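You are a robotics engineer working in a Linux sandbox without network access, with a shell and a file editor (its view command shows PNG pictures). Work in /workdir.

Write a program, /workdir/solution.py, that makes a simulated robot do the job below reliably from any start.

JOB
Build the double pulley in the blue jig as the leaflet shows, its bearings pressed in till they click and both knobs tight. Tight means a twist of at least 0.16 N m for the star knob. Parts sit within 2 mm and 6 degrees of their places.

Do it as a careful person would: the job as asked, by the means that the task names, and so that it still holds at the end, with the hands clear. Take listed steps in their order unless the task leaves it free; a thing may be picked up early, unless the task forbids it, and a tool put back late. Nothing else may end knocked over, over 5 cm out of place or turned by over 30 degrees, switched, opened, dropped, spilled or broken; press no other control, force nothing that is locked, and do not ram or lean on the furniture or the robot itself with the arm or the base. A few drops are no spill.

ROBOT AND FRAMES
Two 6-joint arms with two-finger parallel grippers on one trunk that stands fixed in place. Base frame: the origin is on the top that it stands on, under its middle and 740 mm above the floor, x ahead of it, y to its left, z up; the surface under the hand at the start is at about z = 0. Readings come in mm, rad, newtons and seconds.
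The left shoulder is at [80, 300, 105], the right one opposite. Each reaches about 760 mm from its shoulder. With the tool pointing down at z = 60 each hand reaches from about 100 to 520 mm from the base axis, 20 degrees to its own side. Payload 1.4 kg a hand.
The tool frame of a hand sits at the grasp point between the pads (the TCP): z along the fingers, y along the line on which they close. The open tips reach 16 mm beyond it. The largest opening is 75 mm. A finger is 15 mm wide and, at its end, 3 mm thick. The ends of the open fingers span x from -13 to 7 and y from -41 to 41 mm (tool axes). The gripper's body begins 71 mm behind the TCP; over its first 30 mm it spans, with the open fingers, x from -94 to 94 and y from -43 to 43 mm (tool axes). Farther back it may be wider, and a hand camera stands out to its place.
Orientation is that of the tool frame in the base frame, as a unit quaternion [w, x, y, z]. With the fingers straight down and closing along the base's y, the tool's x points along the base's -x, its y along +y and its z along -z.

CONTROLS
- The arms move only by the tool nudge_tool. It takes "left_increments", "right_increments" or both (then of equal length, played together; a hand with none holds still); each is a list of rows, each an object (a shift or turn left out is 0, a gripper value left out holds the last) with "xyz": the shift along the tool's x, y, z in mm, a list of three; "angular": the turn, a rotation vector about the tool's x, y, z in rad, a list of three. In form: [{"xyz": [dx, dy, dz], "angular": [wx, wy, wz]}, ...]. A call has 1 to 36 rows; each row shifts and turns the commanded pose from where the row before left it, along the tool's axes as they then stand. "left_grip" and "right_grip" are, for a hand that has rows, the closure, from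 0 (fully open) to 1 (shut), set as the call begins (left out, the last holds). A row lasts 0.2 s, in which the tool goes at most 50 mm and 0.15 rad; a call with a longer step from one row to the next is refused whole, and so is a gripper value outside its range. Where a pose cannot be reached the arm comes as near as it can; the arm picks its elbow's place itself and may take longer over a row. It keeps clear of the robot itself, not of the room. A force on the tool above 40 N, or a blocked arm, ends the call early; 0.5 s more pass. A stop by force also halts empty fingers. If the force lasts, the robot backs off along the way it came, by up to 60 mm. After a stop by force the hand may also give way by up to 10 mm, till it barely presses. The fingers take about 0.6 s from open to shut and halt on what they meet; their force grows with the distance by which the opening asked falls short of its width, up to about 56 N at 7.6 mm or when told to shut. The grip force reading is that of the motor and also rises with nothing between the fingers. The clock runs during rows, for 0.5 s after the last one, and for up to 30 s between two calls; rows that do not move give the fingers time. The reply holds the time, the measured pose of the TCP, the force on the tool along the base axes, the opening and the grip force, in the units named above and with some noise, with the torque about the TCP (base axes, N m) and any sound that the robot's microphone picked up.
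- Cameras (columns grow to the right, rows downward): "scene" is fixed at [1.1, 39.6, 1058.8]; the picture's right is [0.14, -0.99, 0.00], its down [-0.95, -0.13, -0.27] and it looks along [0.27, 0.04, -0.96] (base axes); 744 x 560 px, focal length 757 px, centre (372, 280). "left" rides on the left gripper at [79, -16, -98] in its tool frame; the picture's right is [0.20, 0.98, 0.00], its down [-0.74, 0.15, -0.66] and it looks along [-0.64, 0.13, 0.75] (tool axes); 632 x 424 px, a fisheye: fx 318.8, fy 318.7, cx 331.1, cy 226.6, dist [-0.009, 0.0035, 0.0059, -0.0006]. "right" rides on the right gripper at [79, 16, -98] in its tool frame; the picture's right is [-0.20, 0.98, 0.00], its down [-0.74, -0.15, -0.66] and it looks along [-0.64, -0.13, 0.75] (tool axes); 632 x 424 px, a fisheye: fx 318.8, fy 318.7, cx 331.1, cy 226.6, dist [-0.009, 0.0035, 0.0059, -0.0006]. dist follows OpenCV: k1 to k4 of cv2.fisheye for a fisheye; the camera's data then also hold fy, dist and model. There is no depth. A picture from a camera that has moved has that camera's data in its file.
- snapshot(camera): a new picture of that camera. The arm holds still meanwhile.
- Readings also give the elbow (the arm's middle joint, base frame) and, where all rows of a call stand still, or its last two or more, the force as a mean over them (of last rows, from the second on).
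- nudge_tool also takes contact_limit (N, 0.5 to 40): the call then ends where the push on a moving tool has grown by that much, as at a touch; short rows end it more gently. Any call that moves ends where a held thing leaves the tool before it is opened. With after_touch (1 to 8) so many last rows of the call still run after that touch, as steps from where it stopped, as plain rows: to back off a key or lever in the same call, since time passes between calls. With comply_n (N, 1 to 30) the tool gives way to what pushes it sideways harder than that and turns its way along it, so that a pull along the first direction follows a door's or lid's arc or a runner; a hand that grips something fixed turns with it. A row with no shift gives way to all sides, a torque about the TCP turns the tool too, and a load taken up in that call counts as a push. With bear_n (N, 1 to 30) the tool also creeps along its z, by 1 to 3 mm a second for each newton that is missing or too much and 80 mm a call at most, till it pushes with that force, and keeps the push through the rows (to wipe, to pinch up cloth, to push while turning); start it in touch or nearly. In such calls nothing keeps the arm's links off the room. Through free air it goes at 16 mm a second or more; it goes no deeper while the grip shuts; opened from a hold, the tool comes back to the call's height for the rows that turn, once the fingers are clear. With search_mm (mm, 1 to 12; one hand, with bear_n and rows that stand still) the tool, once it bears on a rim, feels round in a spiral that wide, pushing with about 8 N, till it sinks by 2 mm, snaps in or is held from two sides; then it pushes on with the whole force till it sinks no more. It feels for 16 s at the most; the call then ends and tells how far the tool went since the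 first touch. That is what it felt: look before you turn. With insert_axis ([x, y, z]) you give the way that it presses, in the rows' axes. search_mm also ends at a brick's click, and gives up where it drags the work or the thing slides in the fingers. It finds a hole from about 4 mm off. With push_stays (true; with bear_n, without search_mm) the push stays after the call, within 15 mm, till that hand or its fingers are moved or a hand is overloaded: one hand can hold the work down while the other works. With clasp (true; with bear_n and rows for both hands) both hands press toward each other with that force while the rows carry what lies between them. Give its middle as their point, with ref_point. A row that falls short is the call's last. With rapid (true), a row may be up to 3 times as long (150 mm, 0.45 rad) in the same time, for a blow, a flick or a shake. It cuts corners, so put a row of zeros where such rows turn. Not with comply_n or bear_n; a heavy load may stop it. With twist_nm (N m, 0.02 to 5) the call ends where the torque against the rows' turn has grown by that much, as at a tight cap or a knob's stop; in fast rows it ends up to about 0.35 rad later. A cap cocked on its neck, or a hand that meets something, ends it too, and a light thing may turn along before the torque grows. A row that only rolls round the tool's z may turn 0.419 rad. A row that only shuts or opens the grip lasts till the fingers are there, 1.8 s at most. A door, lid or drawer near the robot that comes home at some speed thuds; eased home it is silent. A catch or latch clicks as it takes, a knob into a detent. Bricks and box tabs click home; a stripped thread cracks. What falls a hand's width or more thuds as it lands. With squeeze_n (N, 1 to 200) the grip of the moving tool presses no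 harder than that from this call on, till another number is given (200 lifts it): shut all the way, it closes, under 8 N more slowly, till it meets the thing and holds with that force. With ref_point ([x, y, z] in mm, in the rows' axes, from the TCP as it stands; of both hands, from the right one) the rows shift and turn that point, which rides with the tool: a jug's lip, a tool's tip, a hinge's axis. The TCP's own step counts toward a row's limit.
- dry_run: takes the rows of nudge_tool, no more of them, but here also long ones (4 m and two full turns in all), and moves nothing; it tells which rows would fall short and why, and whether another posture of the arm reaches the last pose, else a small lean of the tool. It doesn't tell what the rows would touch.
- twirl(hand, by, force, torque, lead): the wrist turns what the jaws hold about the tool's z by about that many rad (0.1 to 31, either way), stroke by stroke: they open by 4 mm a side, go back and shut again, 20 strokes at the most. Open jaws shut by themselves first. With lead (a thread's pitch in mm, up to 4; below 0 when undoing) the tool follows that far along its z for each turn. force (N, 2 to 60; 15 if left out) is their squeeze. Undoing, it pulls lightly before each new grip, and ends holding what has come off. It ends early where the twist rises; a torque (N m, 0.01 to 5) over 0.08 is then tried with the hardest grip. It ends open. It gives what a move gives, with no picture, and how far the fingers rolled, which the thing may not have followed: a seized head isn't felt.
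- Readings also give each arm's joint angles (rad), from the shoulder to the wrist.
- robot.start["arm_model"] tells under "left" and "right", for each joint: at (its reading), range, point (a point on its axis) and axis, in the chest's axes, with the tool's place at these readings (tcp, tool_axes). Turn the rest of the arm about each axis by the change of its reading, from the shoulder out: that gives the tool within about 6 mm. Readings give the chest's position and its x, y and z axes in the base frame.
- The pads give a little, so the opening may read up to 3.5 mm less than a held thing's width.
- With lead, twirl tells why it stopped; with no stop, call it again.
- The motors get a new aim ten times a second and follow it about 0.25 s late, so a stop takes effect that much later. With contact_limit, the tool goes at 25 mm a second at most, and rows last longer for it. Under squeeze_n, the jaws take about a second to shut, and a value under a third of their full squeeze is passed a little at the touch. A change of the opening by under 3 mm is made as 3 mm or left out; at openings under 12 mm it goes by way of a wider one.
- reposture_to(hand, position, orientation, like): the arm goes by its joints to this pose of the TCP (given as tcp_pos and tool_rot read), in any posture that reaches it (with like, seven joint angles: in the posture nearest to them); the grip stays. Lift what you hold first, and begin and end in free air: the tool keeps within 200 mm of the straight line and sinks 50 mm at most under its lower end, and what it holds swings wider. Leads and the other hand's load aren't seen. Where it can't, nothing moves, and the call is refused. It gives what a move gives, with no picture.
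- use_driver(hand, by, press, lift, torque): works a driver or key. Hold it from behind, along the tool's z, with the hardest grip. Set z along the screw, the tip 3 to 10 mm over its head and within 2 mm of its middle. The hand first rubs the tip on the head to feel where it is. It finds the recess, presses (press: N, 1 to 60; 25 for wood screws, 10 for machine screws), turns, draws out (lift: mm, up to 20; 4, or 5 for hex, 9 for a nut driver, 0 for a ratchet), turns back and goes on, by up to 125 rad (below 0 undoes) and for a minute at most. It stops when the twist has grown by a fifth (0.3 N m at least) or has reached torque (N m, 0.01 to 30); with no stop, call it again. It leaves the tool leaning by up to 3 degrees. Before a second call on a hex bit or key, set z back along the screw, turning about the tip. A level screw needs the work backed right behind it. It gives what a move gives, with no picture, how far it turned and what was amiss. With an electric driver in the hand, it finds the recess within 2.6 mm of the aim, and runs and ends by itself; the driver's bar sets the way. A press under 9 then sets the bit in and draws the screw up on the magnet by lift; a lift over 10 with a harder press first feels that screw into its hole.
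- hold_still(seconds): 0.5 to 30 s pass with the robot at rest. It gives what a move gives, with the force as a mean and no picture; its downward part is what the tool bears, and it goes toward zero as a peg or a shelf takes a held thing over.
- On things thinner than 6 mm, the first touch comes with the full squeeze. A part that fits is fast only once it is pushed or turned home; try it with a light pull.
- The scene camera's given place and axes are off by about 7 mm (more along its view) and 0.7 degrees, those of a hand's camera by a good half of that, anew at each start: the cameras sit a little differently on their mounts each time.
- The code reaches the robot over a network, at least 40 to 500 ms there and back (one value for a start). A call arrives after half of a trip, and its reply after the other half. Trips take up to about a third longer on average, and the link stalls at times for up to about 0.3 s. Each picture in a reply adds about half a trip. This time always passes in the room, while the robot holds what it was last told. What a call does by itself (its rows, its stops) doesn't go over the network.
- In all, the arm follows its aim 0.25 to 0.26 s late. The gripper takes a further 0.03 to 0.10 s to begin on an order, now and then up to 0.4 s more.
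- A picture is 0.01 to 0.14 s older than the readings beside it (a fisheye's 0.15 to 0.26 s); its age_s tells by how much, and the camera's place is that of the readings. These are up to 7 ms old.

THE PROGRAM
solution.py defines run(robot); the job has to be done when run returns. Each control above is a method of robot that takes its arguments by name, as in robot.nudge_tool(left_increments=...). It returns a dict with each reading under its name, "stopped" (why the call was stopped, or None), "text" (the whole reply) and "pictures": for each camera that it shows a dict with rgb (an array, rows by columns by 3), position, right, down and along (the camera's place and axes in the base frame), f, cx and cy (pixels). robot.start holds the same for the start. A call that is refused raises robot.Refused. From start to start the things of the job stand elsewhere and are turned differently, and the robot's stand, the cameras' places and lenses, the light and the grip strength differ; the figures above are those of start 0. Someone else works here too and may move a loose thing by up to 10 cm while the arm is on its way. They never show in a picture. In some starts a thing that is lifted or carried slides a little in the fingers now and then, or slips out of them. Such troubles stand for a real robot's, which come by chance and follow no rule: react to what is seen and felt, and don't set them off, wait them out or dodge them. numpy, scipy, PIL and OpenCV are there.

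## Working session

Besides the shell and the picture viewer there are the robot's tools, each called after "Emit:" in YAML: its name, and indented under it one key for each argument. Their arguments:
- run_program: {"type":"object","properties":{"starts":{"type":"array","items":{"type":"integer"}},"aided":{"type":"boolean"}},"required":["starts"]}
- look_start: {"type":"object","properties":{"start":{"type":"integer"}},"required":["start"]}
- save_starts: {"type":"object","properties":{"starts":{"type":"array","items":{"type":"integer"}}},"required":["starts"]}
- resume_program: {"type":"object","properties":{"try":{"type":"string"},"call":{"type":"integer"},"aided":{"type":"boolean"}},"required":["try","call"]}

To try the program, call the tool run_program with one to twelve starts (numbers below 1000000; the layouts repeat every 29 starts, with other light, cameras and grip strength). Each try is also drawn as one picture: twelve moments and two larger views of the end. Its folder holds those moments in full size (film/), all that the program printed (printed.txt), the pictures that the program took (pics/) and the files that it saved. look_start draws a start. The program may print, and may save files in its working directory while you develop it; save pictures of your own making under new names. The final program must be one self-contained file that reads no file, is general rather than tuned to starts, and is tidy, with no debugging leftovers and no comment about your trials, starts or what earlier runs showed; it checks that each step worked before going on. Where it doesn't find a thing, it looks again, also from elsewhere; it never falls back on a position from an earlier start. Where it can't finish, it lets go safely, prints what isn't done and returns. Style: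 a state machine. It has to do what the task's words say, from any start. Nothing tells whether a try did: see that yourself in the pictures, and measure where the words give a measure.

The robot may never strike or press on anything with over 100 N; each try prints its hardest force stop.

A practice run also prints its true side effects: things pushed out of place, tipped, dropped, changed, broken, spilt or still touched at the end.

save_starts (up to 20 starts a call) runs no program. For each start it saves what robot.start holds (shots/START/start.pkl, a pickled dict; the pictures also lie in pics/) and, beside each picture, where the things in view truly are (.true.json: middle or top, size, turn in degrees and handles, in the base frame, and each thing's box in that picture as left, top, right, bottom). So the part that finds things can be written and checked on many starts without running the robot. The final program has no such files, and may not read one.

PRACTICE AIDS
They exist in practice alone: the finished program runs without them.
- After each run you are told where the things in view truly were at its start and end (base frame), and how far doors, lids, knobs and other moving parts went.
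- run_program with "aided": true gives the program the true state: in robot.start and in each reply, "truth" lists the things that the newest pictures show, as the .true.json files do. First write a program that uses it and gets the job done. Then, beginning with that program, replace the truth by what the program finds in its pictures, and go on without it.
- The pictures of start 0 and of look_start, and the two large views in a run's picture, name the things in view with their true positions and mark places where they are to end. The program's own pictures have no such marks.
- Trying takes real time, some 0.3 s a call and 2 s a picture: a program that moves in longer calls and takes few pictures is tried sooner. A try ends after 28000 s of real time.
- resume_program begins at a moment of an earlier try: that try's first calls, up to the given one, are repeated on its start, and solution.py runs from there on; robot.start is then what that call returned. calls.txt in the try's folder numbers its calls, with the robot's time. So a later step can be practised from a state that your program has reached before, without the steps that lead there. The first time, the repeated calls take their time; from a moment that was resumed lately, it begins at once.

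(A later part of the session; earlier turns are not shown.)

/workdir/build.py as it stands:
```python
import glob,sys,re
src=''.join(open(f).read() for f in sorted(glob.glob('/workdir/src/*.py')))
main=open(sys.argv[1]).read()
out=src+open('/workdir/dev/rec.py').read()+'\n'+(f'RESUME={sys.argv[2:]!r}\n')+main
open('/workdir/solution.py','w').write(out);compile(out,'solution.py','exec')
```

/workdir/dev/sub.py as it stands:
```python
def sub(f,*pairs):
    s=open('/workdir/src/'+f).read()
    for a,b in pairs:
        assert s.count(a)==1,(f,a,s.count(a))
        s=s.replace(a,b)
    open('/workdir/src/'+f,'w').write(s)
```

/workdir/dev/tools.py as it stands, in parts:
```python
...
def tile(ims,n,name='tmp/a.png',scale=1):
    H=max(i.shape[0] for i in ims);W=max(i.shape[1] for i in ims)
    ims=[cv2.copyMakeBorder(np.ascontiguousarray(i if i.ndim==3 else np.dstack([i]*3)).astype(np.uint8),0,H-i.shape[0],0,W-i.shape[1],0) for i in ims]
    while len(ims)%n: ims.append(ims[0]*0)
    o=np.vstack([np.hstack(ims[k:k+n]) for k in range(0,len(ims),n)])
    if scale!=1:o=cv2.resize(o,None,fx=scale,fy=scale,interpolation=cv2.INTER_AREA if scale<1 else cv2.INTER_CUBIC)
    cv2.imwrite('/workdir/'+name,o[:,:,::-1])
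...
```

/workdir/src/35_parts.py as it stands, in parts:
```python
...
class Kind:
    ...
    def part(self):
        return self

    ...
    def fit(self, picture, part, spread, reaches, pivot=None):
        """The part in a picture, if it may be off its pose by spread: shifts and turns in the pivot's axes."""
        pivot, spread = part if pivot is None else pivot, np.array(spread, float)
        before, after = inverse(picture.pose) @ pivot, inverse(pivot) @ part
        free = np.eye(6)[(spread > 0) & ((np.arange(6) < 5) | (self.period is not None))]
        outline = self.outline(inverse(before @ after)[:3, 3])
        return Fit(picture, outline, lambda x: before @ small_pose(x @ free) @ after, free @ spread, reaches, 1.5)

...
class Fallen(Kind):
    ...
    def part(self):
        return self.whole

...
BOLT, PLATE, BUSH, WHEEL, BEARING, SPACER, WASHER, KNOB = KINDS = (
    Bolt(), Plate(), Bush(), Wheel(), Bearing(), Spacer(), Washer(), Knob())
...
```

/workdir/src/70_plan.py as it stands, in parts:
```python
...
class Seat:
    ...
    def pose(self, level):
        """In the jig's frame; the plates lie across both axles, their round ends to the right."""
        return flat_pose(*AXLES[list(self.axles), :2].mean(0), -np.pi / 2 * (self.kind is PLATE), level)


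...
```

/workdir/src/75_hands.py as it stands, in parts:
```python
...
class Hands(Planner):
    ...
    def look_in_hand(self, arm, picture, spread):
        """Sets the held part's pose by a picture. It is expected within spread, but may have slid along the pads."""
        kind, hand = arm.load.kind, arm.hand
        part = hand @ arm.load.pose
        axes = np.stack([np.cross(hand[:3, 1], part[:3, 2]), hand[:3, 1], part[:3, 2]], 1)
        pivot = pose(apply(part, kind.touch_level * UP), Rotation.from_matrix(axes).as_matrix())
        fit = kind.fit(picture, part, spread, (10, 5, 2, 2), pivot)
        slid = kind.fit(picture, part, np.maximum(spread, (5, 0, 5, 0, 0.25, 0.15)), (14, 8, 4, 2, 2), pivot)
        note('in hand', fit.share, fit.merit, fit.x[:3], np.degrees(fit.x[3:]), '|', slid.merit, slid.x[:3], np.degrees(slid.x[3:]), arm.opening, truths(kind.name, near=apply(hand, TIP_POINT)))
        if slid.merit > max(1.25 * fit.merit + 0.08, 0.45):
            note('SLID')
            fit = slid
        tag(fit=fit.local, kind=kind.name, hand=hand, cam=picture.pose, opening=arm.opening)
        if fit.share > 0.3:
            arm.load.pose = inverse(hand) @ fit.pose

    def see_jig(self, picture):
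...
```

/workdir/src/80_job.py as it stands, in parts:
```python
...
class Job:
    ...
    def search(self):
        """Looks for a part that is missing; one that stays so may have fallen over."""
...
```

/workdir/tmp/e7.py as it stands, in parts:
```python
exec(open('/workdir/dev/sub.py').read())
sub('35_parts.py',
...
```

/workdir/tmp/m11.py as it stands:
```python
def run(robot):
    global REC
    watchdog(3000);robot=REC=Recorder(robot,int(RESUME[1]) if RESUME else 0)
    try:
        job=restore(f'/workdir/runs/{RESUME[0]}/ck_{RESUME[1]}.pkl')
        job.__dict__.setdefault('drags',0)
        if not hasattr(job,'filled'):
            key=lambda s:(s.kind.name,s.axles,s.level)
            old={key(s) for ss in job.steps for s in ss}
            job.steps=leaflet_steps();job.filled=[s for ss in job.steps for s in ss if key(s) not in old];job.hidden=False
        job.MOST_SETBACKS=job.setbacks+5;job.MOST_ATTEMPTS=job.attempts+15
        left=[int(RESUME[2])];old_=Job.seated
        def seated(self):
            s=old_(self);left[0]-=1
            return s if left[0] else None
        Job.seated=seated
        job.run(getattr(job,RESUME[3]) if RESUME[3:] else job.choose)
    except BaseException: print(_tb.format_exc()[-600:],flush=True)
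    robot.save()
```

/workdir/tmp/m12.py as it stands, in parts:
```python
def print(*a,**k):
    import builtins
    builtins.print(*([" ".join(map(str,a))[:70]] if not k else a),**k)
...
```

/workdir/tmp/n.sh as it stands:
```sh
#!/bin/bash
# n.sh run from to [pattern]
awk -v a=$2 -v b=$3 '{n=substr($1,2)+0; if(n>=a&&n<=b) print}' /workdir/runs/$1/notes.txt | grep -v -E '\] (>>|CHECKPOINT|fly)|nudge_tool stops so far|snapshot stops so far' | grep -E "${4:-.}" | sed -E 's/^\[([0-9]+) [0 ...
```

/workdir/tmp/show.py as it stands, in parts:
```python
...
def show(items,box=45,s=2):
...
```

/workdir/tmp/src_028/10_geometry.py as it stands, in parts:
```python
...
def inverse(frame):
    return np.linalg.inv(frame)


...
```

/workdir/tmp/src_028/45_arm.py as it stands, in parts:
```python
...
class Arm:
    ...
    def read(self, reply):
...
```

Emit:
resume_program:
  try: "033_start175"
  call: 121
  aided: true

```text
start 175: the program ran to its end; ended at 650 s after 298 calls; force stops 0; side effects: none; picture: runs/034_start175/film.png
truly, at the start (base frame, mm): side plate middle [306.0, 296.0, 18.0], turned -68.0 degrees; side plate middle [390.0, 330.0, 18.0], turned -68.0 degrees; axle bolt middle [379.0, -38.0, 26.0], turned 61.0 degrees; flanged bush middle [196.0, 208.0, 5.0], turned -122.0 degrees; pulley wheel middle [205.0, -325.0, 8.0], turned 41.0 degrees; spacer middle [482.0, -235.0, 4.0], turned 130.0 degrees; washer middle [253.0, -235.0, 17.0], turned -93.0 degrees; axle bolt middle [260.0, 6.0, 26.0], turned -178.0 degrees; flanged bush middle [464.0, 48.0, 5.0], turned -72.0 degrees; pulley wheel middle [382.0, -296.0, 8.0], turned -71.0 degrees; spacer middle [74.0, -61.0, 4.0], turned 41.0 degrees; washer middle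 [305.0, -238.0, 17.0], turned -93.0 degrees; ball bearing middle [306.0, -148.0, 5.0], turned -16.0 degrees; star knob middle [433.0, -76.0, 11.0], turned -73.0 degrees; ball bearing middle [293.0, 160.0, 5.0], turned -111.0 degrees; star knob middle [194.0, -19.0, 11.0], turned -80.0 degrees
truly, at the end (base frame, mm): side plate middle [328.0, 26.0, 18.0], turned -90.0 degrees; side plate middle [390.0, 330.0, 18.0], turned -68.0 degrees; axle bolt middle [328.0, -15.0, 36.0], turned 30.0 degrees; flanged bush middle [196.0, 208.0, 5.0], turned -122.0 degrees; pulley wheel middle [205.0, -325.0, 8.0], turned 41.0 degrees; spacer middle [482.0, -235.0, 4.0], turned 130.0 degrees; washer middle [253.0, -235.0, 17.0], turned -93.0 degrees; axle bolt middle [328.0, 65.0, 36.0], turned 150.0 degrees; flanged bush middle [464.0, 48.0, 5.0], turned -72.0 degrees; pulley wheel middle [382.0, -296.0, 8.0], turned -71.0 degrees; spacer middle [74.0, -61.0, 4.0], turned 41.0 degrees; washer middle [305.0, -238.0, 17.0], turned -93.0 degrees; ball bearing middle [306.0, -148.0, 5.0], turned -16.0 degrees; star knob middle [433.0, -76.0, 11.0], turned -73.0 degrees; ball bearing middle [293.0, 160.0, 5.0], turned -111.0 degrees; star knob middle [194.0, -19.0, 11.0], turned -80.0 degrees
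```

```bash
cd /workdir; W=140 tmp/n.sh 034_start175 121 300 'INJECT|DROP|SETBACK|DO |SEATED|tip |way out' | head -50; python3 build.py tmp/m11.py 033_start184 135 3 inspect
```

```text
123 SEATED? axle bolt on the left 0.0 [-0.1 -0.2 3.8] <301,56 z0-36 y97 t102>
125 SEATED? axle bolt on the left 0.0 [-0.2 -0.2 6. ] <301,56 z0-36 y97 t102>
127 SEATED? axle bolt on the left 0.2 [-0.4 0.3 -5.3] <301,56 z0-36 y97 t102>
129 SEATED? axle bolt on the right 0.1 [-0.2 0.4 5.8] <308,-29 z2-37 y129 t101>
131 SEATED? axle bolt on the right 0.1 [0.1 0.2 8.9] <308,-29 z2-37 y129 t101>
133 SEATED? axle bolt on the right 0.0 [0.7 0.0 0.4] <308,-29 z2-37 y129 t101>
133 DO side plate right 2.2 False [386.1 -21.3] 0.0 pitch 0.3
136 way out [27.7 41.5 0. ] 0.7 0.3
160 SEATED? axle bolt on the left 0.1 [-0.1 -0.1 -4.5] <301,56 z0-36 y97 t102>
162 SEATED? axle bolt on the left 0.0 [0.0 -0.1 6.4] <301,56 z0-36 y97 t102>
164 SEATED? axle bolt on the left 0.1 [0.2 0.0 1.9] <301,56 z0-36 y97 t102>
166 SEATED? axle bolt on the right 0.0 [-0.0 -0.1 8.1] <308,-29 z2-37 y129 t101>
168 SEATED? axle bolt on the right 0.1 [-0.2 0.6 6.0] <308,-29 z2-37 y129 t101>
170 SEATED? axle bolt on the right 0.1 [-0.0 0.0 -0.4] <308,-29 z2-37 y129 t101>
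170 DO side plate left 11.5 False [400.3 1.3] 0.0 pitch 0.1
172 way out [15.6 78.4 0. ] 0.1 0.0
201 SEATED? axle bolt on the left 0.2 [-0.0 0.1 -5.4] <301,56 z0-36 y97 t102>
203 SEATED? axle bolt on the left 0.0 [0.0 -0.1 2.4] <301,56 z0-36 y97 t102>
205 SEATED? axle bolt on the left 0.0 [0.0 -0.1 2.3] <301,56 z0-36 y97 t102>
207 SEATED? axle bolt on the right 0.1 [-0.1 -0.5 6.7] <308,-29 z2-37 y129 t101>
209 SEATED? axle bolt on the right 0.0 [-0.0 -0.0 2.7] <308,-29 z2-37 y129 t101>
211 SEATED? axle bolt on the right 0.1 [-0.1 -0.0 1.1] <308,-29 z2-37 y129 t101>
214 DO axle bolt on the left left 3.7 False [286.7 47.3] 1.6 pitch 0.6
219 DO axle bolt on the left left 3.7 False [296.3 -39.7] 1.6 pitch 0.6
224 DO axle bolt on the left left 3.9 False [285.3 44.2] 1.6 pitch 0.7
226 way out [-78.4 15.6 0. ] 0.1 0.0
246 DO axle bolt on the left left 3.9 False [306.0 -41.5] 1.6 pitch 0.7
248 way out [-66.5 -44.4 0. ] 0.1 0.0
268 DO axle bolt on the left left 21.9 False [288.1 46.1] 1.6 pitch 0.7
281 tip 0.4 [-0.9 -0.9] [0.0 0.5] [120. 80. 43.1]
290 DO axle bolt on the left left 9.7 False [323.3 78.9] 1.6 pitch 0.6
292 DO axle bolt on the left left 15.8 True [343.1 -26.0] 1.6 pitch 0.7
294 DO axle bolt on the right right 21.9 False [299.2 -40.2] 1.6 pitch 0.7
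```

Emit:
resume_program:
  try: "033_start184"
  call: 135
  aided: true

```text
start 184: the program ran to its end; ended at 731 s after 313 calls; force stops 0; side effects: none; picture: runs/035_start184/film.png
truly, at the start (base frame, mm): side plate middle [294.0, 376.0, 18.0], turned -60.0 degrees; side plate middle [372.0, 421.0, 18.0], turned -60.0 degrees; axle bolt middle [461.0, 416.0, 26.0], turned -145.0 degrees; flanged bush middle [427.0, 108.0, 5.0], turned 161.0 degrees; pulley wheel middle [141.0, -179.0, 8.0], turned 4.0 degrees; spacer middle [464.0, -203.0, 4.0], turned -41.0 degrees; washer middle [194.0, -345.0, 17.0], turned -62.0 degrees; axle bolt middle [205.0, 81.0, 26.0], turned 100.0 degrees; flanged bush middle [251.0, 199.0, 5.0], turned -38.0 degrees; pulley wheel middle [374.0, 186.0, 8.0], turned -72.0 degrees; spacer middle [170.0, -42.0, 4.0], turned 163.0 degrees; washer middle [240.0, -321.0, 17.0], turned -62.0 degrees; ball bearing middle [367.0, -286.0, 5.0], turned 139.0 degrees; star knob middle [422.0, 11.0, 11.0], turned -55.0 degrees; ball bearing middle [161.0, -97.0, 5.0], turned -149.0 degrees; star knob middle [445.0, -87.0, 11.0], turned -160.0 degrees
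truly, at the end (base frame, mm): side plate middle [294.0, 376.0, 18.0], turned -60.0 degrees; side plate middle [329.0, 24.0, 18.0], turned -90.0 degrees; axle bolt middle [328.0, -16.0, 36.0], turned 150.0 degrees; flanged bush middle [328.0, 66.0, 24.0], turned 162.0 degrees; pulley wheel middle [141.0, -179.0, 8.0], turned 4.0 degrees; spacer middle [464.0, -203.0, 4.0], turned -41.0 degrees; washer middle [194.0, -345.0, 17.0], turned -62.0 degrees; axle bolt middle [321.0, 103.0, 17.0], turned 120.0 degrees; flanged bush middle [251.0, 199.0, 5.0], turned -38.0 degrees; pulley wheel middle [374.0, 186.0, 8.0], turned -72.0 degrees; spacer middle [170.0, -42.0, 4.0], turned 163.0 degrees; washer middle [240.0, -321.0, 17.0], turned -62.0 degrees; ball bearing middle [367.0, -286.0, 5.0], turned 139.0 degrees; star knob middle [422.0, 11.0, 11.0], turned -55.0 degrees; ball bearing middle [161.0, -97.0, 5.0], turned -149.0 degrees; star knob middle [445.0, -87.0, 11.0], turned -160.0 degrees
```

```bash
cd /workdir; W=140 tmp/n.sh 035_start184 121 320 'INJECT|DROP|SETBACK|DO |SEATED|tip |way out' | head -50; cat tmp/show.py; cat dev/sol.py
```

```text
137 SEATED? axle bolt on the left 0.0 [0.1 0.2 5.8] <336,89 z4-34 y-30 t100>
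139 SEATED? axle bolt on the left 0.0 [0.0 0.0 10.5] <336,89 z4-34 y-30 t100>
141 SEATED? axle bolt on the left 0.0 [0.1 -0.0 10.0] <336,89 z4-34 y-30 t100>
143 SEATED? axle bolt on the right 0.0 [-0.1 0.1 5.9] <304,-3 z8-33 y-105 t94>
145 SEATED? axle bolt on the right 0.0 [-0.2 -0.3 1.8] <304,-3 z8-33 y-105 t94>
147 SEATED? axle bolt on the right 0.1 [-0.1 -0.3 2.1] <304,-3 z8-33 y-105 t94>
147 DO side plate left 1.6 False [278.7 38.0] 0.0 pitch 0.4
149 way out [-49.0 9.7 0. ] 0.4 0.0
167 SEATED? axle bolt on the left 0.3 [0.5 0.5 -5.2 ] <336,89 z4-34 y-30 t100>
169 SEATED? axle bolt on the right 0.0 [0.3 -0.1 4.5] <302,-4 z7-33 y-83 t96>
171 SEATED? axle bolt on the right 0.1 [-0.1 0.1 8.2] <302,-4 z7-33 y-83 t96>
173 SEATED? axle bolt on the right 0.1 [-0.1 0.1 8.5] <302,-4 z7-33 y-83 t96>
175 SEATED? axle bolt on the left 0.0 [0.0 -0.1 6.9] <336,89 z4-34 y-30 t100>
177 SEATED? axle bolt on the left 0.2 [0.6 0.3 -5.7] <336,89 z4-34 y-30 t100>
179 SEATED? axle bolt on the left 0.2 [0.4 0.2 -6.7] <336,89 z4-34 y-30 t100>
179 DO axle bolt on the right left 3.7 False [349.4 80.5] 1.6 pitch 0.6
181 DO axle bolt on the right right 3.7 False [306.1 -16.4] 1.6 pitch 0.6
187 DO axle bolt on the right left 9.9 False [297.5 -20.2] 1.6 pitch 0.7
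190 way out [-66.5 -44.4 0. ] 0.0 0.0
213 SEATED? axle bolt on the left 0.2 [0.3 0.4 -4.1] <336,89 z4-34 y-30 t100>
215 SEATED? axle bolt on the left 0.2 [0.1 0.1 -5.1] <336,89 z4-34 y-30 t100>
217 SEATED? axle bolt on the left 0.2 [0.2 0.0 -4.5] <336,89 z4-34 y-30 t100>
217 DO axle bolt on the right left 21.9 False [284.6 -29.2] 1.6 pitch 0.7
243 SEATED? axle bolt on the left 0.1 [0.1 0.0 -3.1 ] <336,89 z4-34 y-30 t100>
245 SEATED? axle bolt on the left 0.3 [0.2 0.2 -6.2] <336,89 z4-34 y-30 t100>
247 SEATED? axle bolt on the left 0.3 [0.3 0.2 -6.7] <336,89 z4-34 y-30 t100>
247 DO axle bolt on the right left 2.3 False [300. -200.] 1.6 pitch 0.6
260 tip 0.5 [0.9 1.0] [0.2 1.0] [120. 100. 43.6]
271 DO axle bolt on the right left 3.9 False [351.0 87.3] 1.6 pitch 0.7
273 way out [-15.6 78.4 0. ] 0.4 0.0
289 DO axle bolt on the right left 21.9 False [344.8 84.6] 1.6 pitch 0.7
291 way out [-44.4 66.5 0. ] 0.2 0.0
317 DO axle bolt on the right left 2.9 False [320.9 137.5] 1.6 pitch 0.7
319 DO axle bolt on the right left 21.9 False [295.6 -19.4] 1.6 pitch 0.7
exec(open('/workdir/dev/sol.py').read())
def show(items,box=45,s=2):
    ims=[]
    for run,ns in items:
        L={e['n']:e for e in load(run)}
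        for n in ns:
            e=L[n];p=Picture(getpic(e));t=e['tags'];o=cv2.resize(p.raw,None,fx=s,fy=s,interpolation=cv2.INTER_CUBIC);c=np.array([300,250])
            if 'fit' in t:
                k=NAMES[t['kind']];ol=k.outline(inverse(t['fit'])[:3,3]);px=p.project_local(apply(t['fit'],ol.points));c=px.mean(0)
                for u in px: cv2.circle(o,tuple(int(a) for a in ((u+.5)*s-.5)*16),14,(255,255,0),-1,cv2.LINE_AA,4)
            h=box*s;c=np.clip((c*s).astype(int),0,[o.shape[1],o.shape[0]]);o=cv2.copyMakeBorder(o,h,h,h,h,0)[c[1]:c[1]+2*h,c[0]:c[0]+2*h].copy()
            cv2.putText(o,str(n),(3,14),0,.5,(255,255,255));ims.append(o)
    return ims
if False:
    tile(show([('008_start7',[57,60,65]),('010_start7',[149,152,198,429,480]),('011_start7',[547,550,573,622,628,646,658])],60,2),5)
def whole(run,n,s=1):
    e={e['n']:e for e in load(run)}[n];p=Picture(getpic(e));t=e['tags'];o=cv2.resize(p.raw,None,fx=s,fy=s,interpolation=cv2.INTER_CUBIC)
    def dots(px,c):
        for u in px: cv2.circle(o,tuple(int(a) for a in ((u+.5)*s-.5)*16),14,c,-1,cv2.LINE_AA,4)
    if 'jig' in t: dots(p.project_local(apply(t['jig'],jig_outline(inverse(t['jig'])[:3,3],True,False).points)),(255,0,255))
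    if 'fit' in t: dots(p.project_local(apply(t['fit'],NAMES[t['kind']].outline(inverse(t['fit'])[:3,3]).points)),(255,255,0))
    cv2.putText(o,f'{run} {n}',(3,14),0,.5,(255,255,255));return o
exec(open('/workdir/dev/off.py').read());exec(open('/workdir/dev/rec.py').read())
def note(*a): print(*a)
def placed(run,ns,ck=None):
    """pictures of a run, placed by the arm models of a checkpoint"""
    import os
    cks=sorted(int(f[3:-4]) for f in os.listdir(f'/workdir/runs/{run}') if f.startswith('ck_'))
    job=restore(f'/workdir/runs/{run}/ck_{ck or max([c for c in cks if c<=min(ns)] or cks[:1])}.pkl');out=[]
    for e in load(run):
        for a in job.hands.arms:
            if a.side+'_tcp_pos' in e['reply']: a.read(e['reply'])
        if e['n'] in ns and e['name']=='snapshot' and 'scene' not in e['reply']['pictures']:
            a=[a for a in job.hands.arms if a.side in e['reply']['pictures']][0]
            p=Picture(getpic(e));p.joints,p.play,p.opening,p.n,p.arm,p.hand=a.joints,a.play,a.opening,e['n'],a,a.hand;out.append(a.place_picture(p))
    return job,out
```

```bash
cd /workdir && tail -3 runs/035_start184/notes.txt | cut -c1-200; W=140 tmp/n.sh 035_start184 319 600 'INJECT|DROP|SETBACK|DO |SEATED|tip |way out' | head -50; python3 - <<'E'
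exec(open('/workdir/tmp/show.py').read())
tile(show([('035_start184',[167,177,245,247]),('028_start132',[])],80,2),4)
E
grep -h 'SEATED? axle' runs/02[0-9]_*/notes.txt | sed -E 's/^\[[^]]*\] SEATED\? axle bolt on the (left|right) //' | awk '{print $1}' | sort -n | uniq -c | tr '\n' ';'
```

```text
[448 731s 527] jig [18 15  0 19] 52 [-0.45 -0.39  0.48] [ 0.03  0.12 -0.11]
[448 731s 527] SEATED? flanged bush on the left 0.98 [ 0.18  0.77 -0.53] <328,66 z19-28 y162 t0>
[448 731s 527] >> seated
319 DO axle bolt on the right left 21.9 False [295.6 -19.4] 1.6 pitch 0.7
321 DO axle bolt on the right left 0.0 False [112.3 87.0] 0.0 pitch 0.0
359 SEATED? axle bolt on the right 0.8 [-0.1 0.3 0.1] <328,-15 z10-61 y149 t0>
359 DO side plate left 0.8 False [269.6 42.3] 0.0 pitch 0.0
361 way out [-24.5 4.8 0. ] 0.1 0.0
379 DO side plate left 1.5 False [250.8 48.9] 0.0 pitch 0.0
415 SEATED? side plate 0.8 [0.8 -0.4 0.1] <329,24 z16-20 y-90 t0>
415 DO flanged bush on the left left 0.0 False [434.3 94.9] 0.0 pitch 0.0
448 SEATED? flanged bush on the left 0.9 [0.1 0.7 -0.5] <328,66 z19-28 y162 t0>
      2 0.0;      1 0.07;      1 0.56;      1 0.73;      2 0.84;      4 0.86;     15 0.89;     10 0.91;     13 0.93;      7 0.95;      3 0.96;      5 0.98;      4 1.0;
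```

View /workdir/tmp/a.png

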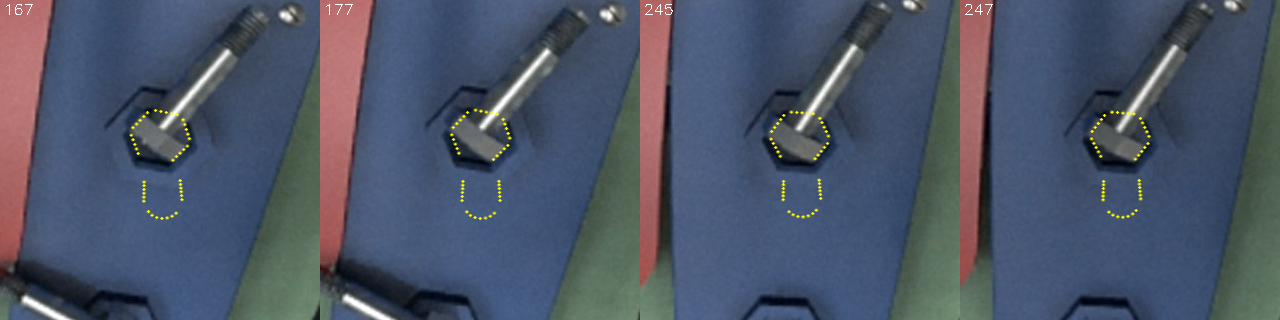

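```bash
cd /workdir && python3 - <<'E'
import glob,re,numpy as np,collections
D=collections.defaultdict(list)
LV={'axle bolt':[10],'side plate':[16,46],'flanged bush':[19],'pulley wheel':[22],'ball bearing':[28,36],'spacer':[38],'washer':[49],'star knob':[52,61]}
for f in sorted(glob.glob('runs/0[23][0-9]_*/notes.txt')):
    if int(f[5:8])<23: continue
    for l in open(f):
        m=re.search(r'SEATED\? (.*?)( on the \w+)? ([\d.]+) \[(.*?)\] <(-?\d+),(-?\d+) z(-?\d+)-(\d+) y(-?\d+) t(\d+)>',l)
        if m:
            k=m[1];z=float(m[4].split()[2]);foot=int(m[7]);ok=int(m[10])<6 and LV[k][0]-2<=foot<=LV[k][-1]+3
            D[k,ok].append((float(m[3]),z,f[5:17],l.split()[0]))
for (k,ok),v in sorted(D.items()):
    s=np.array([x[0] for x in v]);z=np.array([x[1] for x in v])
    if ok: print(k,'OK',len(v),'share low',np.sort(s)[:7],'z',np.sort(z[s>.3])[:3])
    else: print(k,'NOT',len(v),[(x[0],round(x[1])) for x in sorted(v)[::-1][:6]])
E
```

```text
axle bolt NOT 41 [(0.98, 0), (0.36, -5), (0.32, -7), (0.3, -6), (0.29, -4), (0.27, -5)]
axle bolt OK 77 share low [0.   0.   0.09 0.56 0.73 0.84 0.84] z [-2.38 -2.21 -2.08]
ball bearing NOT 13 [(1.0, 2), (0.82, 2), (0.81, 1), (0.71, 6), (0.07, 8), (0.0, 0)]
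ball bearing OK 51 share low [0.75 0.78 0.79 0.79 0.79 0.79 0.79] z [0.14 0.2  0.23]
flanged bush OK 61 share low [0.44 0.46 0.49 0.52 0.53 0.54 0.55] z [-1.6  -1.4  -1.21]
pulley wheel NOT 4 [(0.35, -3), (0.21, -5), (0.17, -5), (0.07, -5)]
pulley wheel OK 61 share low [0.17 0.22 0.25 0.88 0.88 0.9  0.9 ] z [-1.19 -0.84 -0.84]
side plate NOT 20 [(0.79, 9), (0.69, 8), (0.07, 8), (0.05, 11), (0.04, 8), (0.04, -1)]
side plate OK 71 share low [0.03 0.03 0.05 0.1  0.53 0.56 0.63] z [-0.97 -0.95 -0.82]
spacer NOT 8 [(0.93, -1), (0.72, 0), (0.55, 3), (0.41, 7), (0.39, 4), (0.36, 10)]
spacer OK 47 share low [0.45 0.47 0.47 0.48 0.48 0.5  0.5 ] z [-2.25 -1.45 -1.21]
star knob NOT 16 [(0.68, -5), (0.61, -5), (0.55, -2), (0.53, -1), (0.36, 2), (0.28, -1)]
star knob OK 90 share low [0.23 0.45 0.45 0.46 0.47 0.47 0.48] z [-0.99 -0.66 -0.61]
washer NOT 9 [(0.82, 1), (0.8, -2), (0.67, -8), (0.15, 11), (0.05, 6), (0.03, 13)]
washer OK 50 share low [0.07 0.08 0.1  0.13 0.15 0.15 0.6 ] z [-1.67 -1.02 -0.92]
```

```bash
cd /workdir && cat src/35_parts.py
```

```text
# ----------------------------------------------------------------------------
# The parts. A part's frame lies in the middle of its underside, z up.
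# ----------------------------------------------------------------------------

class Kind:
    """A kind of part: its measures, how it shows on a map of the table, and its edges."""

    name = ''
    radius = height = 0.0
    rests_at = off_centre = 0.0
    period = None
    least_score = 0.25
    least_share = 0.55
    press_opening = press_level = 0.0
    grip_turn = 6
    material, pieces, rims = '', (), ()
    tilt = 0.0

    @property
    def part(self):
        return self

    def score(self, plan):
        """For each cell, how much the map looks like this part standing there."""
        raise NotImplementedError

    def outline(self, eye):
        """The part's edges as seen from a point in its frame."""
        raise NotImplementedError

    def any_outline(self, eye):
        """The edges that show from any side: those of the part's pieces, and the rims on the face toward the eye."""
        outline = silhouette(self.pieces, eye)
        for radius, level, *sides in self.rims:
            if (eye[2] - level) * np.sign(level - 1) > 0.45 * norm(eye):
                shaded = sides[1:] == ['darker', True]
                outline.circle(radius, level, *sides, keep=averted(eye, 0.3) if shaded else None, count=60 if shaded else 24)
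        return outline

    def underside(self):
        return ring(self.radius, 0.0, 8)

    def core(self):
        """Points along the part's axis."""
        return np.linspace(0, self.height, 7)[:, None] * UP

    def guesses(self, plan, most=4):
        return [(score, flat_pose(*place, 0.0, self.rests_at))
                for score, place, _ in plan.peaks(self.score(plan), self.least_score, 1.5 * self.radius, most)]

    def fit(self, picture, part, spread, reaches, pivot=None):
        """The part in a picture, if it may be off its pose by spread: shifts and turns in the pivot's axes."""
        pivot, spread = part if pivot is None else pivot, np.array(spread, float)
        before, after = inverse(picture.pose) @ pivot, inverse(pivot) @ part
        free = np.eye(6)[(spread > 0) & ((np.arange(6) < 5) | (self.period is not None))]
        outline = self.outline(inverse(before @ after)[:3, 3])
        return Fit(picture, outline, lambda x: before @ small_pose(x @ free) @ after, free @ spread, reaches, 1.5)

    def settle(self, picture, guess, reaches, level_spread=0.5):
        """The best fit of a part that lies about at a guessed pose, whichever way it is turned."""
        turns = np.arange(-1, 2) * self.period / 3 if self.period is not None and self.period < np.pi else [0.0]
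        fits = [self.fit(picture, guess @ flat_pose(0, 0, turn), (5, 5, level_spread, 0, 0, 0.5), reaches) for turn in turns]
        return max(fits, key=lambda fit: fit.merit)

    def grip(self, yaw, pitch):
        """The hand's poses in the part's frame when it grips the part."""
        rot, slope, rise = tool_rot(yaw, pitch), np.abs(np.tan(pitch)) + 1e-6, self.touch_level - self.tip_level
        ahead = np.where(pitch >= 0, rise * slope - np.minimum(0.5 * rise * (slope + 1 / slope), PAD_HALF),
                         np.minimum(0.35 * rise / slope, PAD_HALF)) - self.off_centre
        lowest_corner = np.stack([ahead * np.cos(yaw), ahead * np.sin(yaw), self.tip_level + 0 * ahead], -1)
        return pose(lowest_corner - np.where(pitch >= 0, PAD_HALF, -PAD_HALF)[..., None] * rot[..., 0] - TIP * rot[..., 2], rot)


def facing(eye, least):
    """Chooses the outward directions that point toward an eye by more than least."""
    return lambda out: out[:, :2] @ eye[:2] > least * norm(eye[:2])


def averted(eye, least):
    return facing(-eye, least)


class Bolt(Kind):
    name, radius, height, period = 'axle bolt', 10.0, 51.0, np.pi / 3
    tip_level, touch_level, width, gape = 17.0, 24.0, 10.0, 30.0
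    least_score, least_share = 0.25, 0.6
    pieces = (rod(4.9, 6.2, 51, 16), 'any', 'lighter'), (rod(9.8, 0, 6.2, 6), 'any', 'lighter')
    material = 'steel glare'

    def score(self, plan):
        head = ramp(plan.ring('steel', 6.4, 5, 8.5), 0.15, 0.7) * plan.ring('table', 3, 14, 19, 0.6)
        return head * plan.ring('grey black', 45, 0, 4) * (1 - 0.7 * plan.ring('grey black', 47, 10.5, 13.5))

    def outline(self, eye):
        outline = Outline()
        for outward in HEX_FLATS:
            if outward @ eye > -0.85 * norm(eye[:2]) or norm(eye[:2]) < 0.05 * eye[2]:
                middle, along = 8.5 * outward + 6.2 * UP, 3.4 * np.cross(UP, outward)
                outline.line(middle - along, middle + along, outward, 'steel', 'other', 5)
        across = np.cross(UP, eye) / norm(eye[:2])
        for outward in (across, -across):
            outline.line(4.9 * outward + 38 * UP, 4.9 * outward + 49 * UP, outward, 'grey black', 'other', 6)
        return outline.circle(4.4, 50.8, 'grey black', 'other', keep=averted(eye, 0.4), count=20)


class Plate(Kind):
    name, radius, height, rests_at, period = 'side plate', 67.0, 3.0, 16.0, 2 * np.pi
    tip_level, touch_level, width, gape = -2.0, 1.5, 55.6, 72.0
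    least_score, press_opening, press_level, grip_turn = 0.5, 6.0, 3.0, 180
    pieces = (np.array([(x, y, z) for x in (-66, 66) for y in (-27.8, 27.8) for z in (0, 3)]), 'paint', 'other'),
    material = 'paint'
    holes = np.array([[40.0, 0, 0], [-40.0, 0, 0]])
    shape = np.array([27.8, 67.8, 67.8, 14.0, 5.4])

    def any_outline(self, eye):
        return self.outline(eye)

    def underside(self):
        return np.array([(x, y, 0.0) for x in (-66, -33, 0, 33, 66) for y in (-26, 26)])

    def guesses(self, plan, most=3):
        coarse = Plan(plan.picture, plan.cells[0, 0], plan.cells[-1, -1], 5.0)
        yaws = np.radians(np.arange(-180, 0, 7.5))
        scores = coarse.slabs('paint', 19, (64, 27), 12, yaws)
        return [(score, flat_pose(*place, yaws[scores[(slice(None), *index)].argmax()] + turn, self.rests_at))
                for score, place, index in coarse.peaks(scores.max(0), self.least_score, 55, most) for turn in (0, np.pi)]

    def outline(self, eye):
        half, nose, tail, corner, hole = self.shape
        edge = Outline().circle(half, 3, 'paint', 'other', keep=lambda out: out[:, 0] > 0, count=32, centre=(nose - half, 0))
        edge.line((-tail, corner - half + 2, 3), (-tail, half - corner - 2, 3), (-1, 0, 0), 'paint', 'other', 5)
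        for sign in (-1, 1):
            edge.line((corner - tail, sign * half, 3), (nose - half, sign * half, 3), (0, sign, 0), 'paint', 'other', 16)
            edge.circle(corner, 3, 'paint', 'other', keep=lambda out: (out[:, 0] < 0) & (sign * out[:, 1] > 0),
                        count=24, centre=(corner - tail, sign * (half - corner)))
        edge.points[((eye - edge.points) * edge.outward).sum(1) > 0, 2] = 0
        for centre in self.holes:
            edge.circle(hole, 3, 'paint', 'other', True, facing(eye - centre, 0.0), 16, centre[:2])
        return edge


class Bush(Kind):
    name, radius, height = 'flanged bush', 13.0, 9.0
    tip_level, touch_level, width, gape = 4.8, 7.2, 15.0, 32.0
    press_opening, press_level = 19.0, 2.5
    pieces = (rod(12.9, 0, 2.4), 'brass glare', 'other'), (rod(7.5, 2.4, 8.7), 'brass glare', 'other')
    material = 'brass glare'
    rims = (5.4, 0, 'brass glare', 'any', True), (5.4, 8.5, 'brass glare', 'any', True)

    def score(self, plan):
        flange = plan.ring('brass', 2, 8, 12) + 0.6 * plan.ring('glare', 2, 8, 12) * ramp(plan.ring('brass', 5, 0, 14), 0, 0.1)
        return flange * plan.ring('table', 0, 17, 22, 0.6)

    def outline(self, eye):
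        if norm(eye) > 175:
            outline = Outline().circle(13, 0, 'brass glare', 'other', keep=facing(eye, 0))
            outline.circle(13, 2.5, 'brass glare', 'other', keep=lambda out: averted(eye, 0)(out) & ~averted(eye, 0.85)(out))
            return outline.circle(5.4, 8.5, 'brass glare', 'darker', True, count=16)
        sides, slant = ('brass glare black', 'table jig paint'), norm(eye[:2]) / eye[2]
        outline = Outline().circle(12.9, 0, 'brass glare', 'other', keep=facing(eye, 0.6))
        outline.circle(12.9, 1.3, *sides, keep=lambda out: facing(eye, -0.3)(out) & ~facing(eye, 0.6)(out))
        if slant > 0.9:
            outline.circle(12.9, 2.3, *sides, keep=lambda out: averted(eye, 0.3)(out) & ~averted(eye, 0.75)(out))
            return outline.circle(7.5, 8.5, *sides, keep=averted(eye, 0.6), count=40)
        outline.circle(12.9, 2.3, *sides, keep=averted(eye, 0.3))
        sides = 'brass black', 'table jig paint white'
        return outline.circle(5.5, 8.3, *sides, True, facing(eye, 0.55), 24).circle(5.5, 0, *sides, True, averted(eye, 0.55), 24)


class Wheel(Kind):
    name, radius, height = 'pulley wheel', 29.0, 16.0
    tip_level, touch_level, width, gape = 1.2, 9.0, 58.0, 75.0
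    least_score, press_opening, press_level = 0.45, 45.0, 16.0
    shape = np.array([29.1, 14.2, 28.9, 0.0])
    pieces = (rod(29, 0, 14.6), 'black', 'other'),
    material = 'black'
    rims = (7.8, 0, 'black', 'darker', True), (14.6, 16, 'black', 'darker', True)

    def score(self, plan):
        return plan.ring('black', 16, 17, 27) * plan.ring('table', 8, 37, 44, 0.6)

    def outline(self, eye):
        rim, top, lower_rim, bottom = self.shape
        outline = Outline().circle(rim, top, 'black', 'other', keep=averted(eye, 0.05), count=64)
        return outline.circle(lower_rim, bottom, 'black', 'other', keep=facing(eye, 0.15), count=64)


class Bearing(Kind):
    name, radius, height = 'ball bearing', 14.5, 10.0
    tip_level, touch_level, width, gape = 4.0, 7.5, 29.0, 45.0
    press_opening, press_level = 18.0, 10.0
    shape = np.array([12.27, 7.95])
    pieces = (rod(14.5, 0, 10), 'any', 'any'),
    material = 'steel glare seal'
    rims = [(radius, level, 'seal', 'other', hole) for radius, hole in ((12.27, False), (7.95, True)) for level in (0, 10)]

    @staticmethod
    def seal_score(plan):
        return plan.ring('seal', 10, 8.5, 12) * (1 - plan.ring('seal', 10, 0, 6)) * (1 - plan.ring('seal wood', 10, 15, 19))

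    def score(self, plan):
        return self.seal_score(plan) * ramp(plan.ring('table', 5, 21, 26, 0.6), 0.1, 0.6)

    def outline(self, eye):
        return Outline().circle(self.shape[0], 10, 'seal', 'other', count=40).circle(self.shape[1], 10, 'seal', 'other', True, count=28)


class Spacer(Kind):
    name, radius, height = 'spacer', 10.0, 8.0
    tip_level, touch_level, width, gape = 2.0, 5.5, 20.0, 36.0
    press_opening, press_level = 14.5, 8.0
    shape = np.array([10.0, 5.3])
    pieces = (rod(10, 0, 8), 'grey', 'any'),
    material = 'steel'
    rims = (5.3, 0, 'grey', 'any', True), (5.3, 8, 'grey', 'any', True)

    def score(self, plan):
        return plan.ring('white', 8, 6, 9.5) * (1 - 0.9 * plan.ring('white', 8, 0, 3.5)) * plan.ring('table', 4, 16, 21, 0.6)

    def outline(self, eye):
        if norm(eye) > 175:
            return Outline().circle(self.shape[0], 8, 'white', 'darker', count=36).circle(self.shape[1], 8, 'white', 'darker', True, count=24)
        outline = Outline().circle(self.shape[0], 8, 'grey', 'any', keep=averted(eye, 0.2), count=40)
        return outline.circle(self.shape[0], 0, 'grey', 'any', keep=facing(eye, 0.3), count=40).circle(self.shape[1], 8, 'grey', 'any', True, count=24)


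class Washer(Kind):
    name, radius, height, rests_at = 'washer', 13.5, 2.5, 16.0
    tip_level, touch_level, width, gape = -2.3, 1.3, 27.0, 37.0
    press_opening, press_level = 18.0, 2.5
    shape = np.array([13.42, 5.5])
    pieces = (rod(13.42, 0, 2.5), 'grey glare', 'other'),
    material = 'steel glare'
    rims = (5.5, 2.5, 'grey glare', 'other', True),

    def score(self, plan):
        return (plan.ring('steel glare', 18.5, 7.5, 12.5) * plan.ring('wood table', 12, 18, 22, 0.6)
                * ramp(plan.ring('wood', 8, 16, 26), 0.05, 0.3))

    def outline(self, eye):
        steel = 'steel glare' if norm(eye) > 175 else 'grey glare'
        return Outline().circle(self.shape[0], 2.5, steel, 'other', count=40).circle(self.shape[1], 2.5, steel, 'other', True, count=20)


class Knob(Kind):
    name, radius, height, period = 'star knob', 19.0, 21.0, 2 * np.pi / 5
    tip_level, touch_level, width, gape = 5.0, 15.0, 35.0, 52.0
    off_centre, grip_turn = 2.5, 36
    pieces = [(np.vstack([rod(3.8, 9, 19.5, 12) + 14.7 * out, rod(6, 8.5, 20.5, 12) + 8.5 * out]), 'black', 'other') for out in ring(1.0, 0.0, 5)]
    pieces.append((rod(10.5, 0, 8.5), 'brass glare', 'other'))
    material = 'black brass glare'
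    rims = (10.5, 0, 'brass glare', 'other'), (6, 0, 'brass glare', 'other', True), (8.8, 20.5, 'brass glare', 'darker')
    shape = np.array([8.8, 6.0, 20.5, 18.4, 20.0, 8.0, 3.8])

    def score(self, plan):
        return (ramp(plan.ring('brass glare', 21, 5.5, 8.5), 0.05, 0.5) * plan.ring('black', 17, 10.5, 14)
                * plan.ring('table', 10, 26, 32, 0.6))

    def outline(self, eye):
        insert, hole, top, lobe, high, low, tip = self.shape
        outline = Outline().circle(insert, top, 'brass glare', 'darker', count=28).circle(hole, top, 'brass glare', 'darker', True, count=16)
        for out in ring(1.0, 0.0, 5):
            for keep, level in ((averted(eye, 0.1), high), (facing(eye, 0.1), low)):
                outline.circle(tip, level, 'black', 'other', keep=lambda normals: keep(normals) & (normals @ out > 0.4),
                               count=20, centre=(lobe - tip) * out[:2])
        return outline


class Fallen(Kind):
    """A part as it may lie after a fall, tipped about y. This frame lies on the table, under the point to grip it by.

    Let go with a tilt of no more than rights_within, the part falls onto a better side."""

    least_share = 0.6

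    def __init__(self, part, tilt=0.0, middle=(0, 0, 0), width=0.0, rights_within=0.0):
        self.whole, self.name, self.tilt, self.rights_within = part, part.name, tilt, rights_within
        rot, corners = spin(1, tilt), np.vstack([piece[0] for piece in part.pieces])
        self.lie = pose((-(rot @ middle)[0], 0, -(corners @ rot[2]).min()), rot)
        self.corners = apply(self.lie, corners)
        self.radius, self.height = norm(self.corners[:, :2]).max(), self.corners[:, 2].max()
        self.period, self.grip_turn = (part.period, part.grip_turn) if tilt in (0, np.pi) else (2 * np.pi, 180)
        if tilt:
            self.touch_level = apply(self.lie, middle)[2]
            self.tip_level, self.width, self.gape = max(self.touch_level - 6, 1.0), width, min(width + 22, 75.0)
        else:
            self.touch_level, self.tip_level, self.width, self.gape = part.touch_level, part.tip_level, part.width, part.gape
            self.off_centre = part.off_centre

    @property
    def part(self):
        return self.whole

    def underside(self):
        return self.corners[::len(self.corners) // 24 + 1] if self.tilt else self.part.underside()

    def core(self):
        return apply(self.lie, self.part.core())

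    def guesses(self, plan, most=4):
        low, high = self.corners.min(0), self.corners.max(0)
        middle, half = (low + high) * [0.5, 0, 0], (high - low)[:2] * [0.43, 0.2 if self.part is BOLT else 0.4]
        yaws = np.radians(np.arange(0, 180, 15)) if self.grip_turn == 180 else np.zeros(1)
        scores = plan.slabs(self.part.material, 0.6 * self.height, half, 14, yaws)
        scores *= 0.4 + 0.6 * plan.ring(GROUND, 0, 0.8 * self.radius, self.radius + 16, 0.6) ** 2
        return [(score, flat_pose(*place, yaws[scores[(slice(None), *index)].argmax()] + turn) @ pose(-middle))
                for score, place, index in plan.peaks(scores.max(0), self.least_score, self.radius, most)
                for turn in ((0, np.pi) if len(yaws) > 1 else (0,))]

    def outline(self, eye):
        return Outline().include(self.part.any_outline(apply(inverse(self.lie), eye)), self.lie)

    def edge(self, picture, part):
        """The outer edge, as a picture has it for a pose of this frame."""
        eye = apply(inverse(part @ self.lie), picture.pose[:3, 3])
        return Outline().include(silhouette(self.part.pieces, eye), self.lie)

    def settle(self, picture, guess, reaches, level_spread=0.5):
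        """The part may also lie askew, or on top of something."""
        flat = self.fit(picture, super().settle(picture, guess, reaches, level_spread).pose, (3, 3, level_spread, 0, 0, 0.3), (4, 2))
        askew = flat
        for steps in (reaches, (3, 2)):
            askew = self.fit(picture, askew.pose, (14, 14, 14, 0.25, 0.25, 0.3), steps)
        edge = self.edge(picture, askew.pose)
        askew.merit -= 0.15 * picture.share('table', apply(askew.pose, edge.points + 3 * edge.outward)) - 0.03
        fit = askew if askew.merit > flat.merit and -3 < askew.pose[2, 3] < 55 and askew.pose[2, 2] > 0.8 else flat
        plain = self.stands_out(picture, askew.pose)
        fit.share, fit.merit = plain * fit.share, plain * fit.merit
        return fit

    def stands_out(self, picture, part):
        """From 0 to 1: whether a picture has the part's own colours within its edge, and ground around it."""
        edge = self.edge(picture, part)
        around, within = (apply(part, edge.points + step * edge.outward) for step in (3, -2))
        return (ramp(picture.share(GROUND, around), 0.2, 0.55) * ramp(picture.share(self.part.material, within), 0.1, 0.3)
                * ramp(-picture.share('jig', within), -0.8, -0.45))


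class FallenBearing(Fallen):
    """It is told by its seals."""

    def guesses(self, plan, most=4):
        if self.tilt:
            return super().guesses(plan, most)
        return [(score, flat_pose(*place)) for score, place, _ in plan.peaks(BEARING.seal_score(plan), self.least_score, 20, most)]

    def outline(self, eye):
        return super().outline(eye) if self.tilt else BEARING.outline(eye)

    def stands_out(self, picture, part):
        level = BEARING.height * (apply(inverse(part @ self.lie), picture.pose[:3, 3])[2] > 0)
        seal, bore = (picture.share('seal', apply(part @ self.lie, ring(radius, level, 24))) for radius in (10.1, 5))
        return ramp(seal - bore, 0.1, 0.3)


class LyingBolt(Fallen):
    least_score = 0.2

    def settle(self, picture, guess, reaches, level_spread=0.5):
        """What shows beside its shank tells how high it lies."""
        fit, eye = self.place_by_areas(picture, guess, 9.0), picture.pose[:3, 3]
        beside = apply(fit.pose, np.column_stack(mesh(np.arange(-20, 13, 4), (-9, 9), 0)))
        level = JIG_TOP * min(2 * picture.share('jig wood', beside), 1) + 19 * picture.share('paint', beside)
        return self.place_by_areas(picture, shifted(fit.pose, (eye - fit.pose[:3, 3]) * (level - fit.pose[2, 3]) / (eye[2] - fit.pose[2, 3])), 4.5)

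    def place_by_areas(self, picture, guess, reach):
        """Its flanks mirror the ground and its edges are faint: the bright ridge, the head and the ground around it have to fit."""
        colours, view, edge = Colours(picture.rgb(0.7)), picture.open_view(), self.edge(picture, guess)
        x, y, yaw = mesh(*[np.arange(-reach, reach + 0.1, 1.5)] * 2, np.arange(-0.25, 0.26, 0.05))
        poses = guess @ pose(np.stack([x, y, 0 * x], -1), spin(2, yaw))

        def mean(image, points):
            return picture.sample((image * view).astype(np.float32), picture.project(apply(poses, points))).sum(-1) / max(len(points), 1)

        around = Colours(picture.sample(picture.rgb(), picture.project(apply(guess, edge.points + 9 * edge.outward))))
        plain = np.max([colours[name] * ramp(colours.value / (np.average(around.value, weights=around[name] + 1e-6) + 1e-3), 0.72, 0.92)
                        for name in GROUND.split()], 0)
        ridge = apply(self.lie, np.linspace(2, 49, 24)[:, None] * UP) + 3.5 * UP
        head = (edge.points - 1.5 * edge.outward)[apply(inverse(self.lie), edge.points)[:, 2] < 6.3]
        scores = (mean(colours[BOLT.material], ridge) * ramp(mean(colours[GROUND], edge.points + 4 * edge.outward), 0.5, 0.85)
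                  * (0.3 + 0.7 * mean(1 - plain, head)) * (0.5 + 0.5 * mean(plain, edge.points + 2.5 * edge.outward)))
        best = poses[scores.argmax()]
        return SimpleNamespace(pose=best, local=inverse(picture.pose) @ best, share=1.2 * scores.max(), merit=0.6 * scores.max())


GROUND = 'table wood jig paint'
BOLT, PLATE, BUSH, WHEEL, BEARING, SPACER, WASHER, KNOB = KINDS = (
    Bolt(), Plate(), Bush(), Wheel(), Bearing(), Spacer(), Washer(), Knob())
POSTURES = {
    BOLT: (BOLT, LyingBolt(BOLT, 1.65, (0, 0, 38), 10, 0.06)),
    PLATE: (Fallen(PLATE),),
    BUSH: (Fallen(BUSH), Fallen(BUSH, np.pi, (0, 0, 1), 26, 1.15), Fallen(BUSH, np.pi / 2, (0, 0, 1), 26, 0.6)),
    WHEEL: (Fallen(WHEEL), Fallen(WHEEL, np.pi, (0, 0, 6), 58, 1.15), Fallen(WHEEL, np.pi / 2, (0, 0, 8), 58, 0.6)),
    BEARING: (FallenBearing(BEARING), FallenBearing(BEARING, np.pi / 2, (0, 0, 5), 29, 0.6)),
    SPACER: (Fallen(SPACER), Fallen(SPACER, np.pi / 2, (0, 0, 4), 20, 0.6)),
    WASHER: (Fallen(WASHER),),
    KNOB: (Fallen(KNOB), Fallen(KNOB, np.pi, (0, 0, 12), 35, 1.6), Fallen(KNOB, 1.06, (-4.5, 0, 14), 35, 0.2),
           Fallen(KNOB, np.pi / 2, (-4.5, 0, 14), 35, 0.2), Fallen(KNOB, -np.pi / 2, (-4.5, 0, 14), 35, 0.2))}


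def in_line(eye, core, other, within):
    """Whether an eye has the middle of one part's core in line with another's core."""
    sight = core.mean(0) - eye
    return norm(np.cross(other - eye, sight / norm(sight))).min() < within


def find_parts(picture, kinds, middle, reach):
    """The parts that a picture shows within reach of a point: their kinds, scores and fits."""
    plan, fits, found = Plan(picture, middle[:2] - reach, middle[:2] + reach, 2.0), [], []
    for kind in kinds:
        reaches = (16, 8, 4, 2) if kind.part is PLATE else (5, 2) if kind in KINDS else (10, 5, 2)
        fits += [(kind, score, kind.settle(picture, guess, reaches)) for score, guess in kind.guesses(plan)]
    for kind, score, fit in sorted(fits, key=lambda entry: -entry[2].merit):
        if fit.share >= kind.least_share and not any(
                in_line(picture.pose[:3, 3], apply(fit.pose, kind.core()), apply(known.pose, other.core()), max(14, kind.part.radius / 2))
                for other, _, known in found if other.part is kind.part):
            found.append((kind, score, fit))
    return found
```

```bash
cd /workdir && python3 - <<'E'
exec(open('dev/sub.py').read())
sub('src/75_hands.py',("""        if fit.share > 0.3:
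            return inverse(part) @ fit.pose
""","""        if fit.share > (0.5 if kind is BOLT else 0.3) and fit.pose[2, 3] > part[2, 3] - 4:
            return inverse(part) @ fit.pose
"""))
E
W=140 tmp/n.sh 033_start181 380 402 'INJECT|DROP|SETBACK|DO |SEATED|tip |way out'; W=140 tmp/n.sh 033_start178 478 505 'INJECT|DROP|SETBACK|DO |SEATED|tip |way out'; python3 build.py tmp/m11.py 033_start181 396 1 inspect
```

```text
385 INJECT ball bearing [324.3 100.3 91.8]
388 SETBACK the ball bearing slipped out of the right hand 
388 DROP ball bearing [323.9 100.6 91.3] <328,165 z28-39 y61 t0> <347,124 z19-29 y-95 t0>
391 SEATED? ball bearing on the right 0.0 [0. 0. -0.] <347,124 z19-29 y-95 t0>
394 SEATED? ball bearing on the right 0.0 [-0. -0. -0.] <347,124 z19-29 y-95 t0>
396 SEATED? ball bearing on the right 0.0 [0. 0. 0.] <347,124 z19-29 y-95 t0>
396 DO ball bearing on the right left 20.5 False [338.2 99.9] 1.5 pitch 0.1
481 INJECT spacer [321.7 30.3 91.0]
484 SETBACK the spacer slipped out of the right hand 
484 DROP spacer [321.9 29.7 91.2] <314,20 z19-39 y0 t90> <445,-73 z0-8 y-11 t0>
487 SEATED? spacer on the left 0.4 [-0.1 -0.7 6.5] <314,20 z19-39 y0 t90>Traceback (most recent call last):
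  File "<stdin>", line 2, in <module>
  File "<string>", line 2, in sub
FileNotFoundError: [Errno 2] No such file or directory: '/workdir/src/src/75_hands.py'
```

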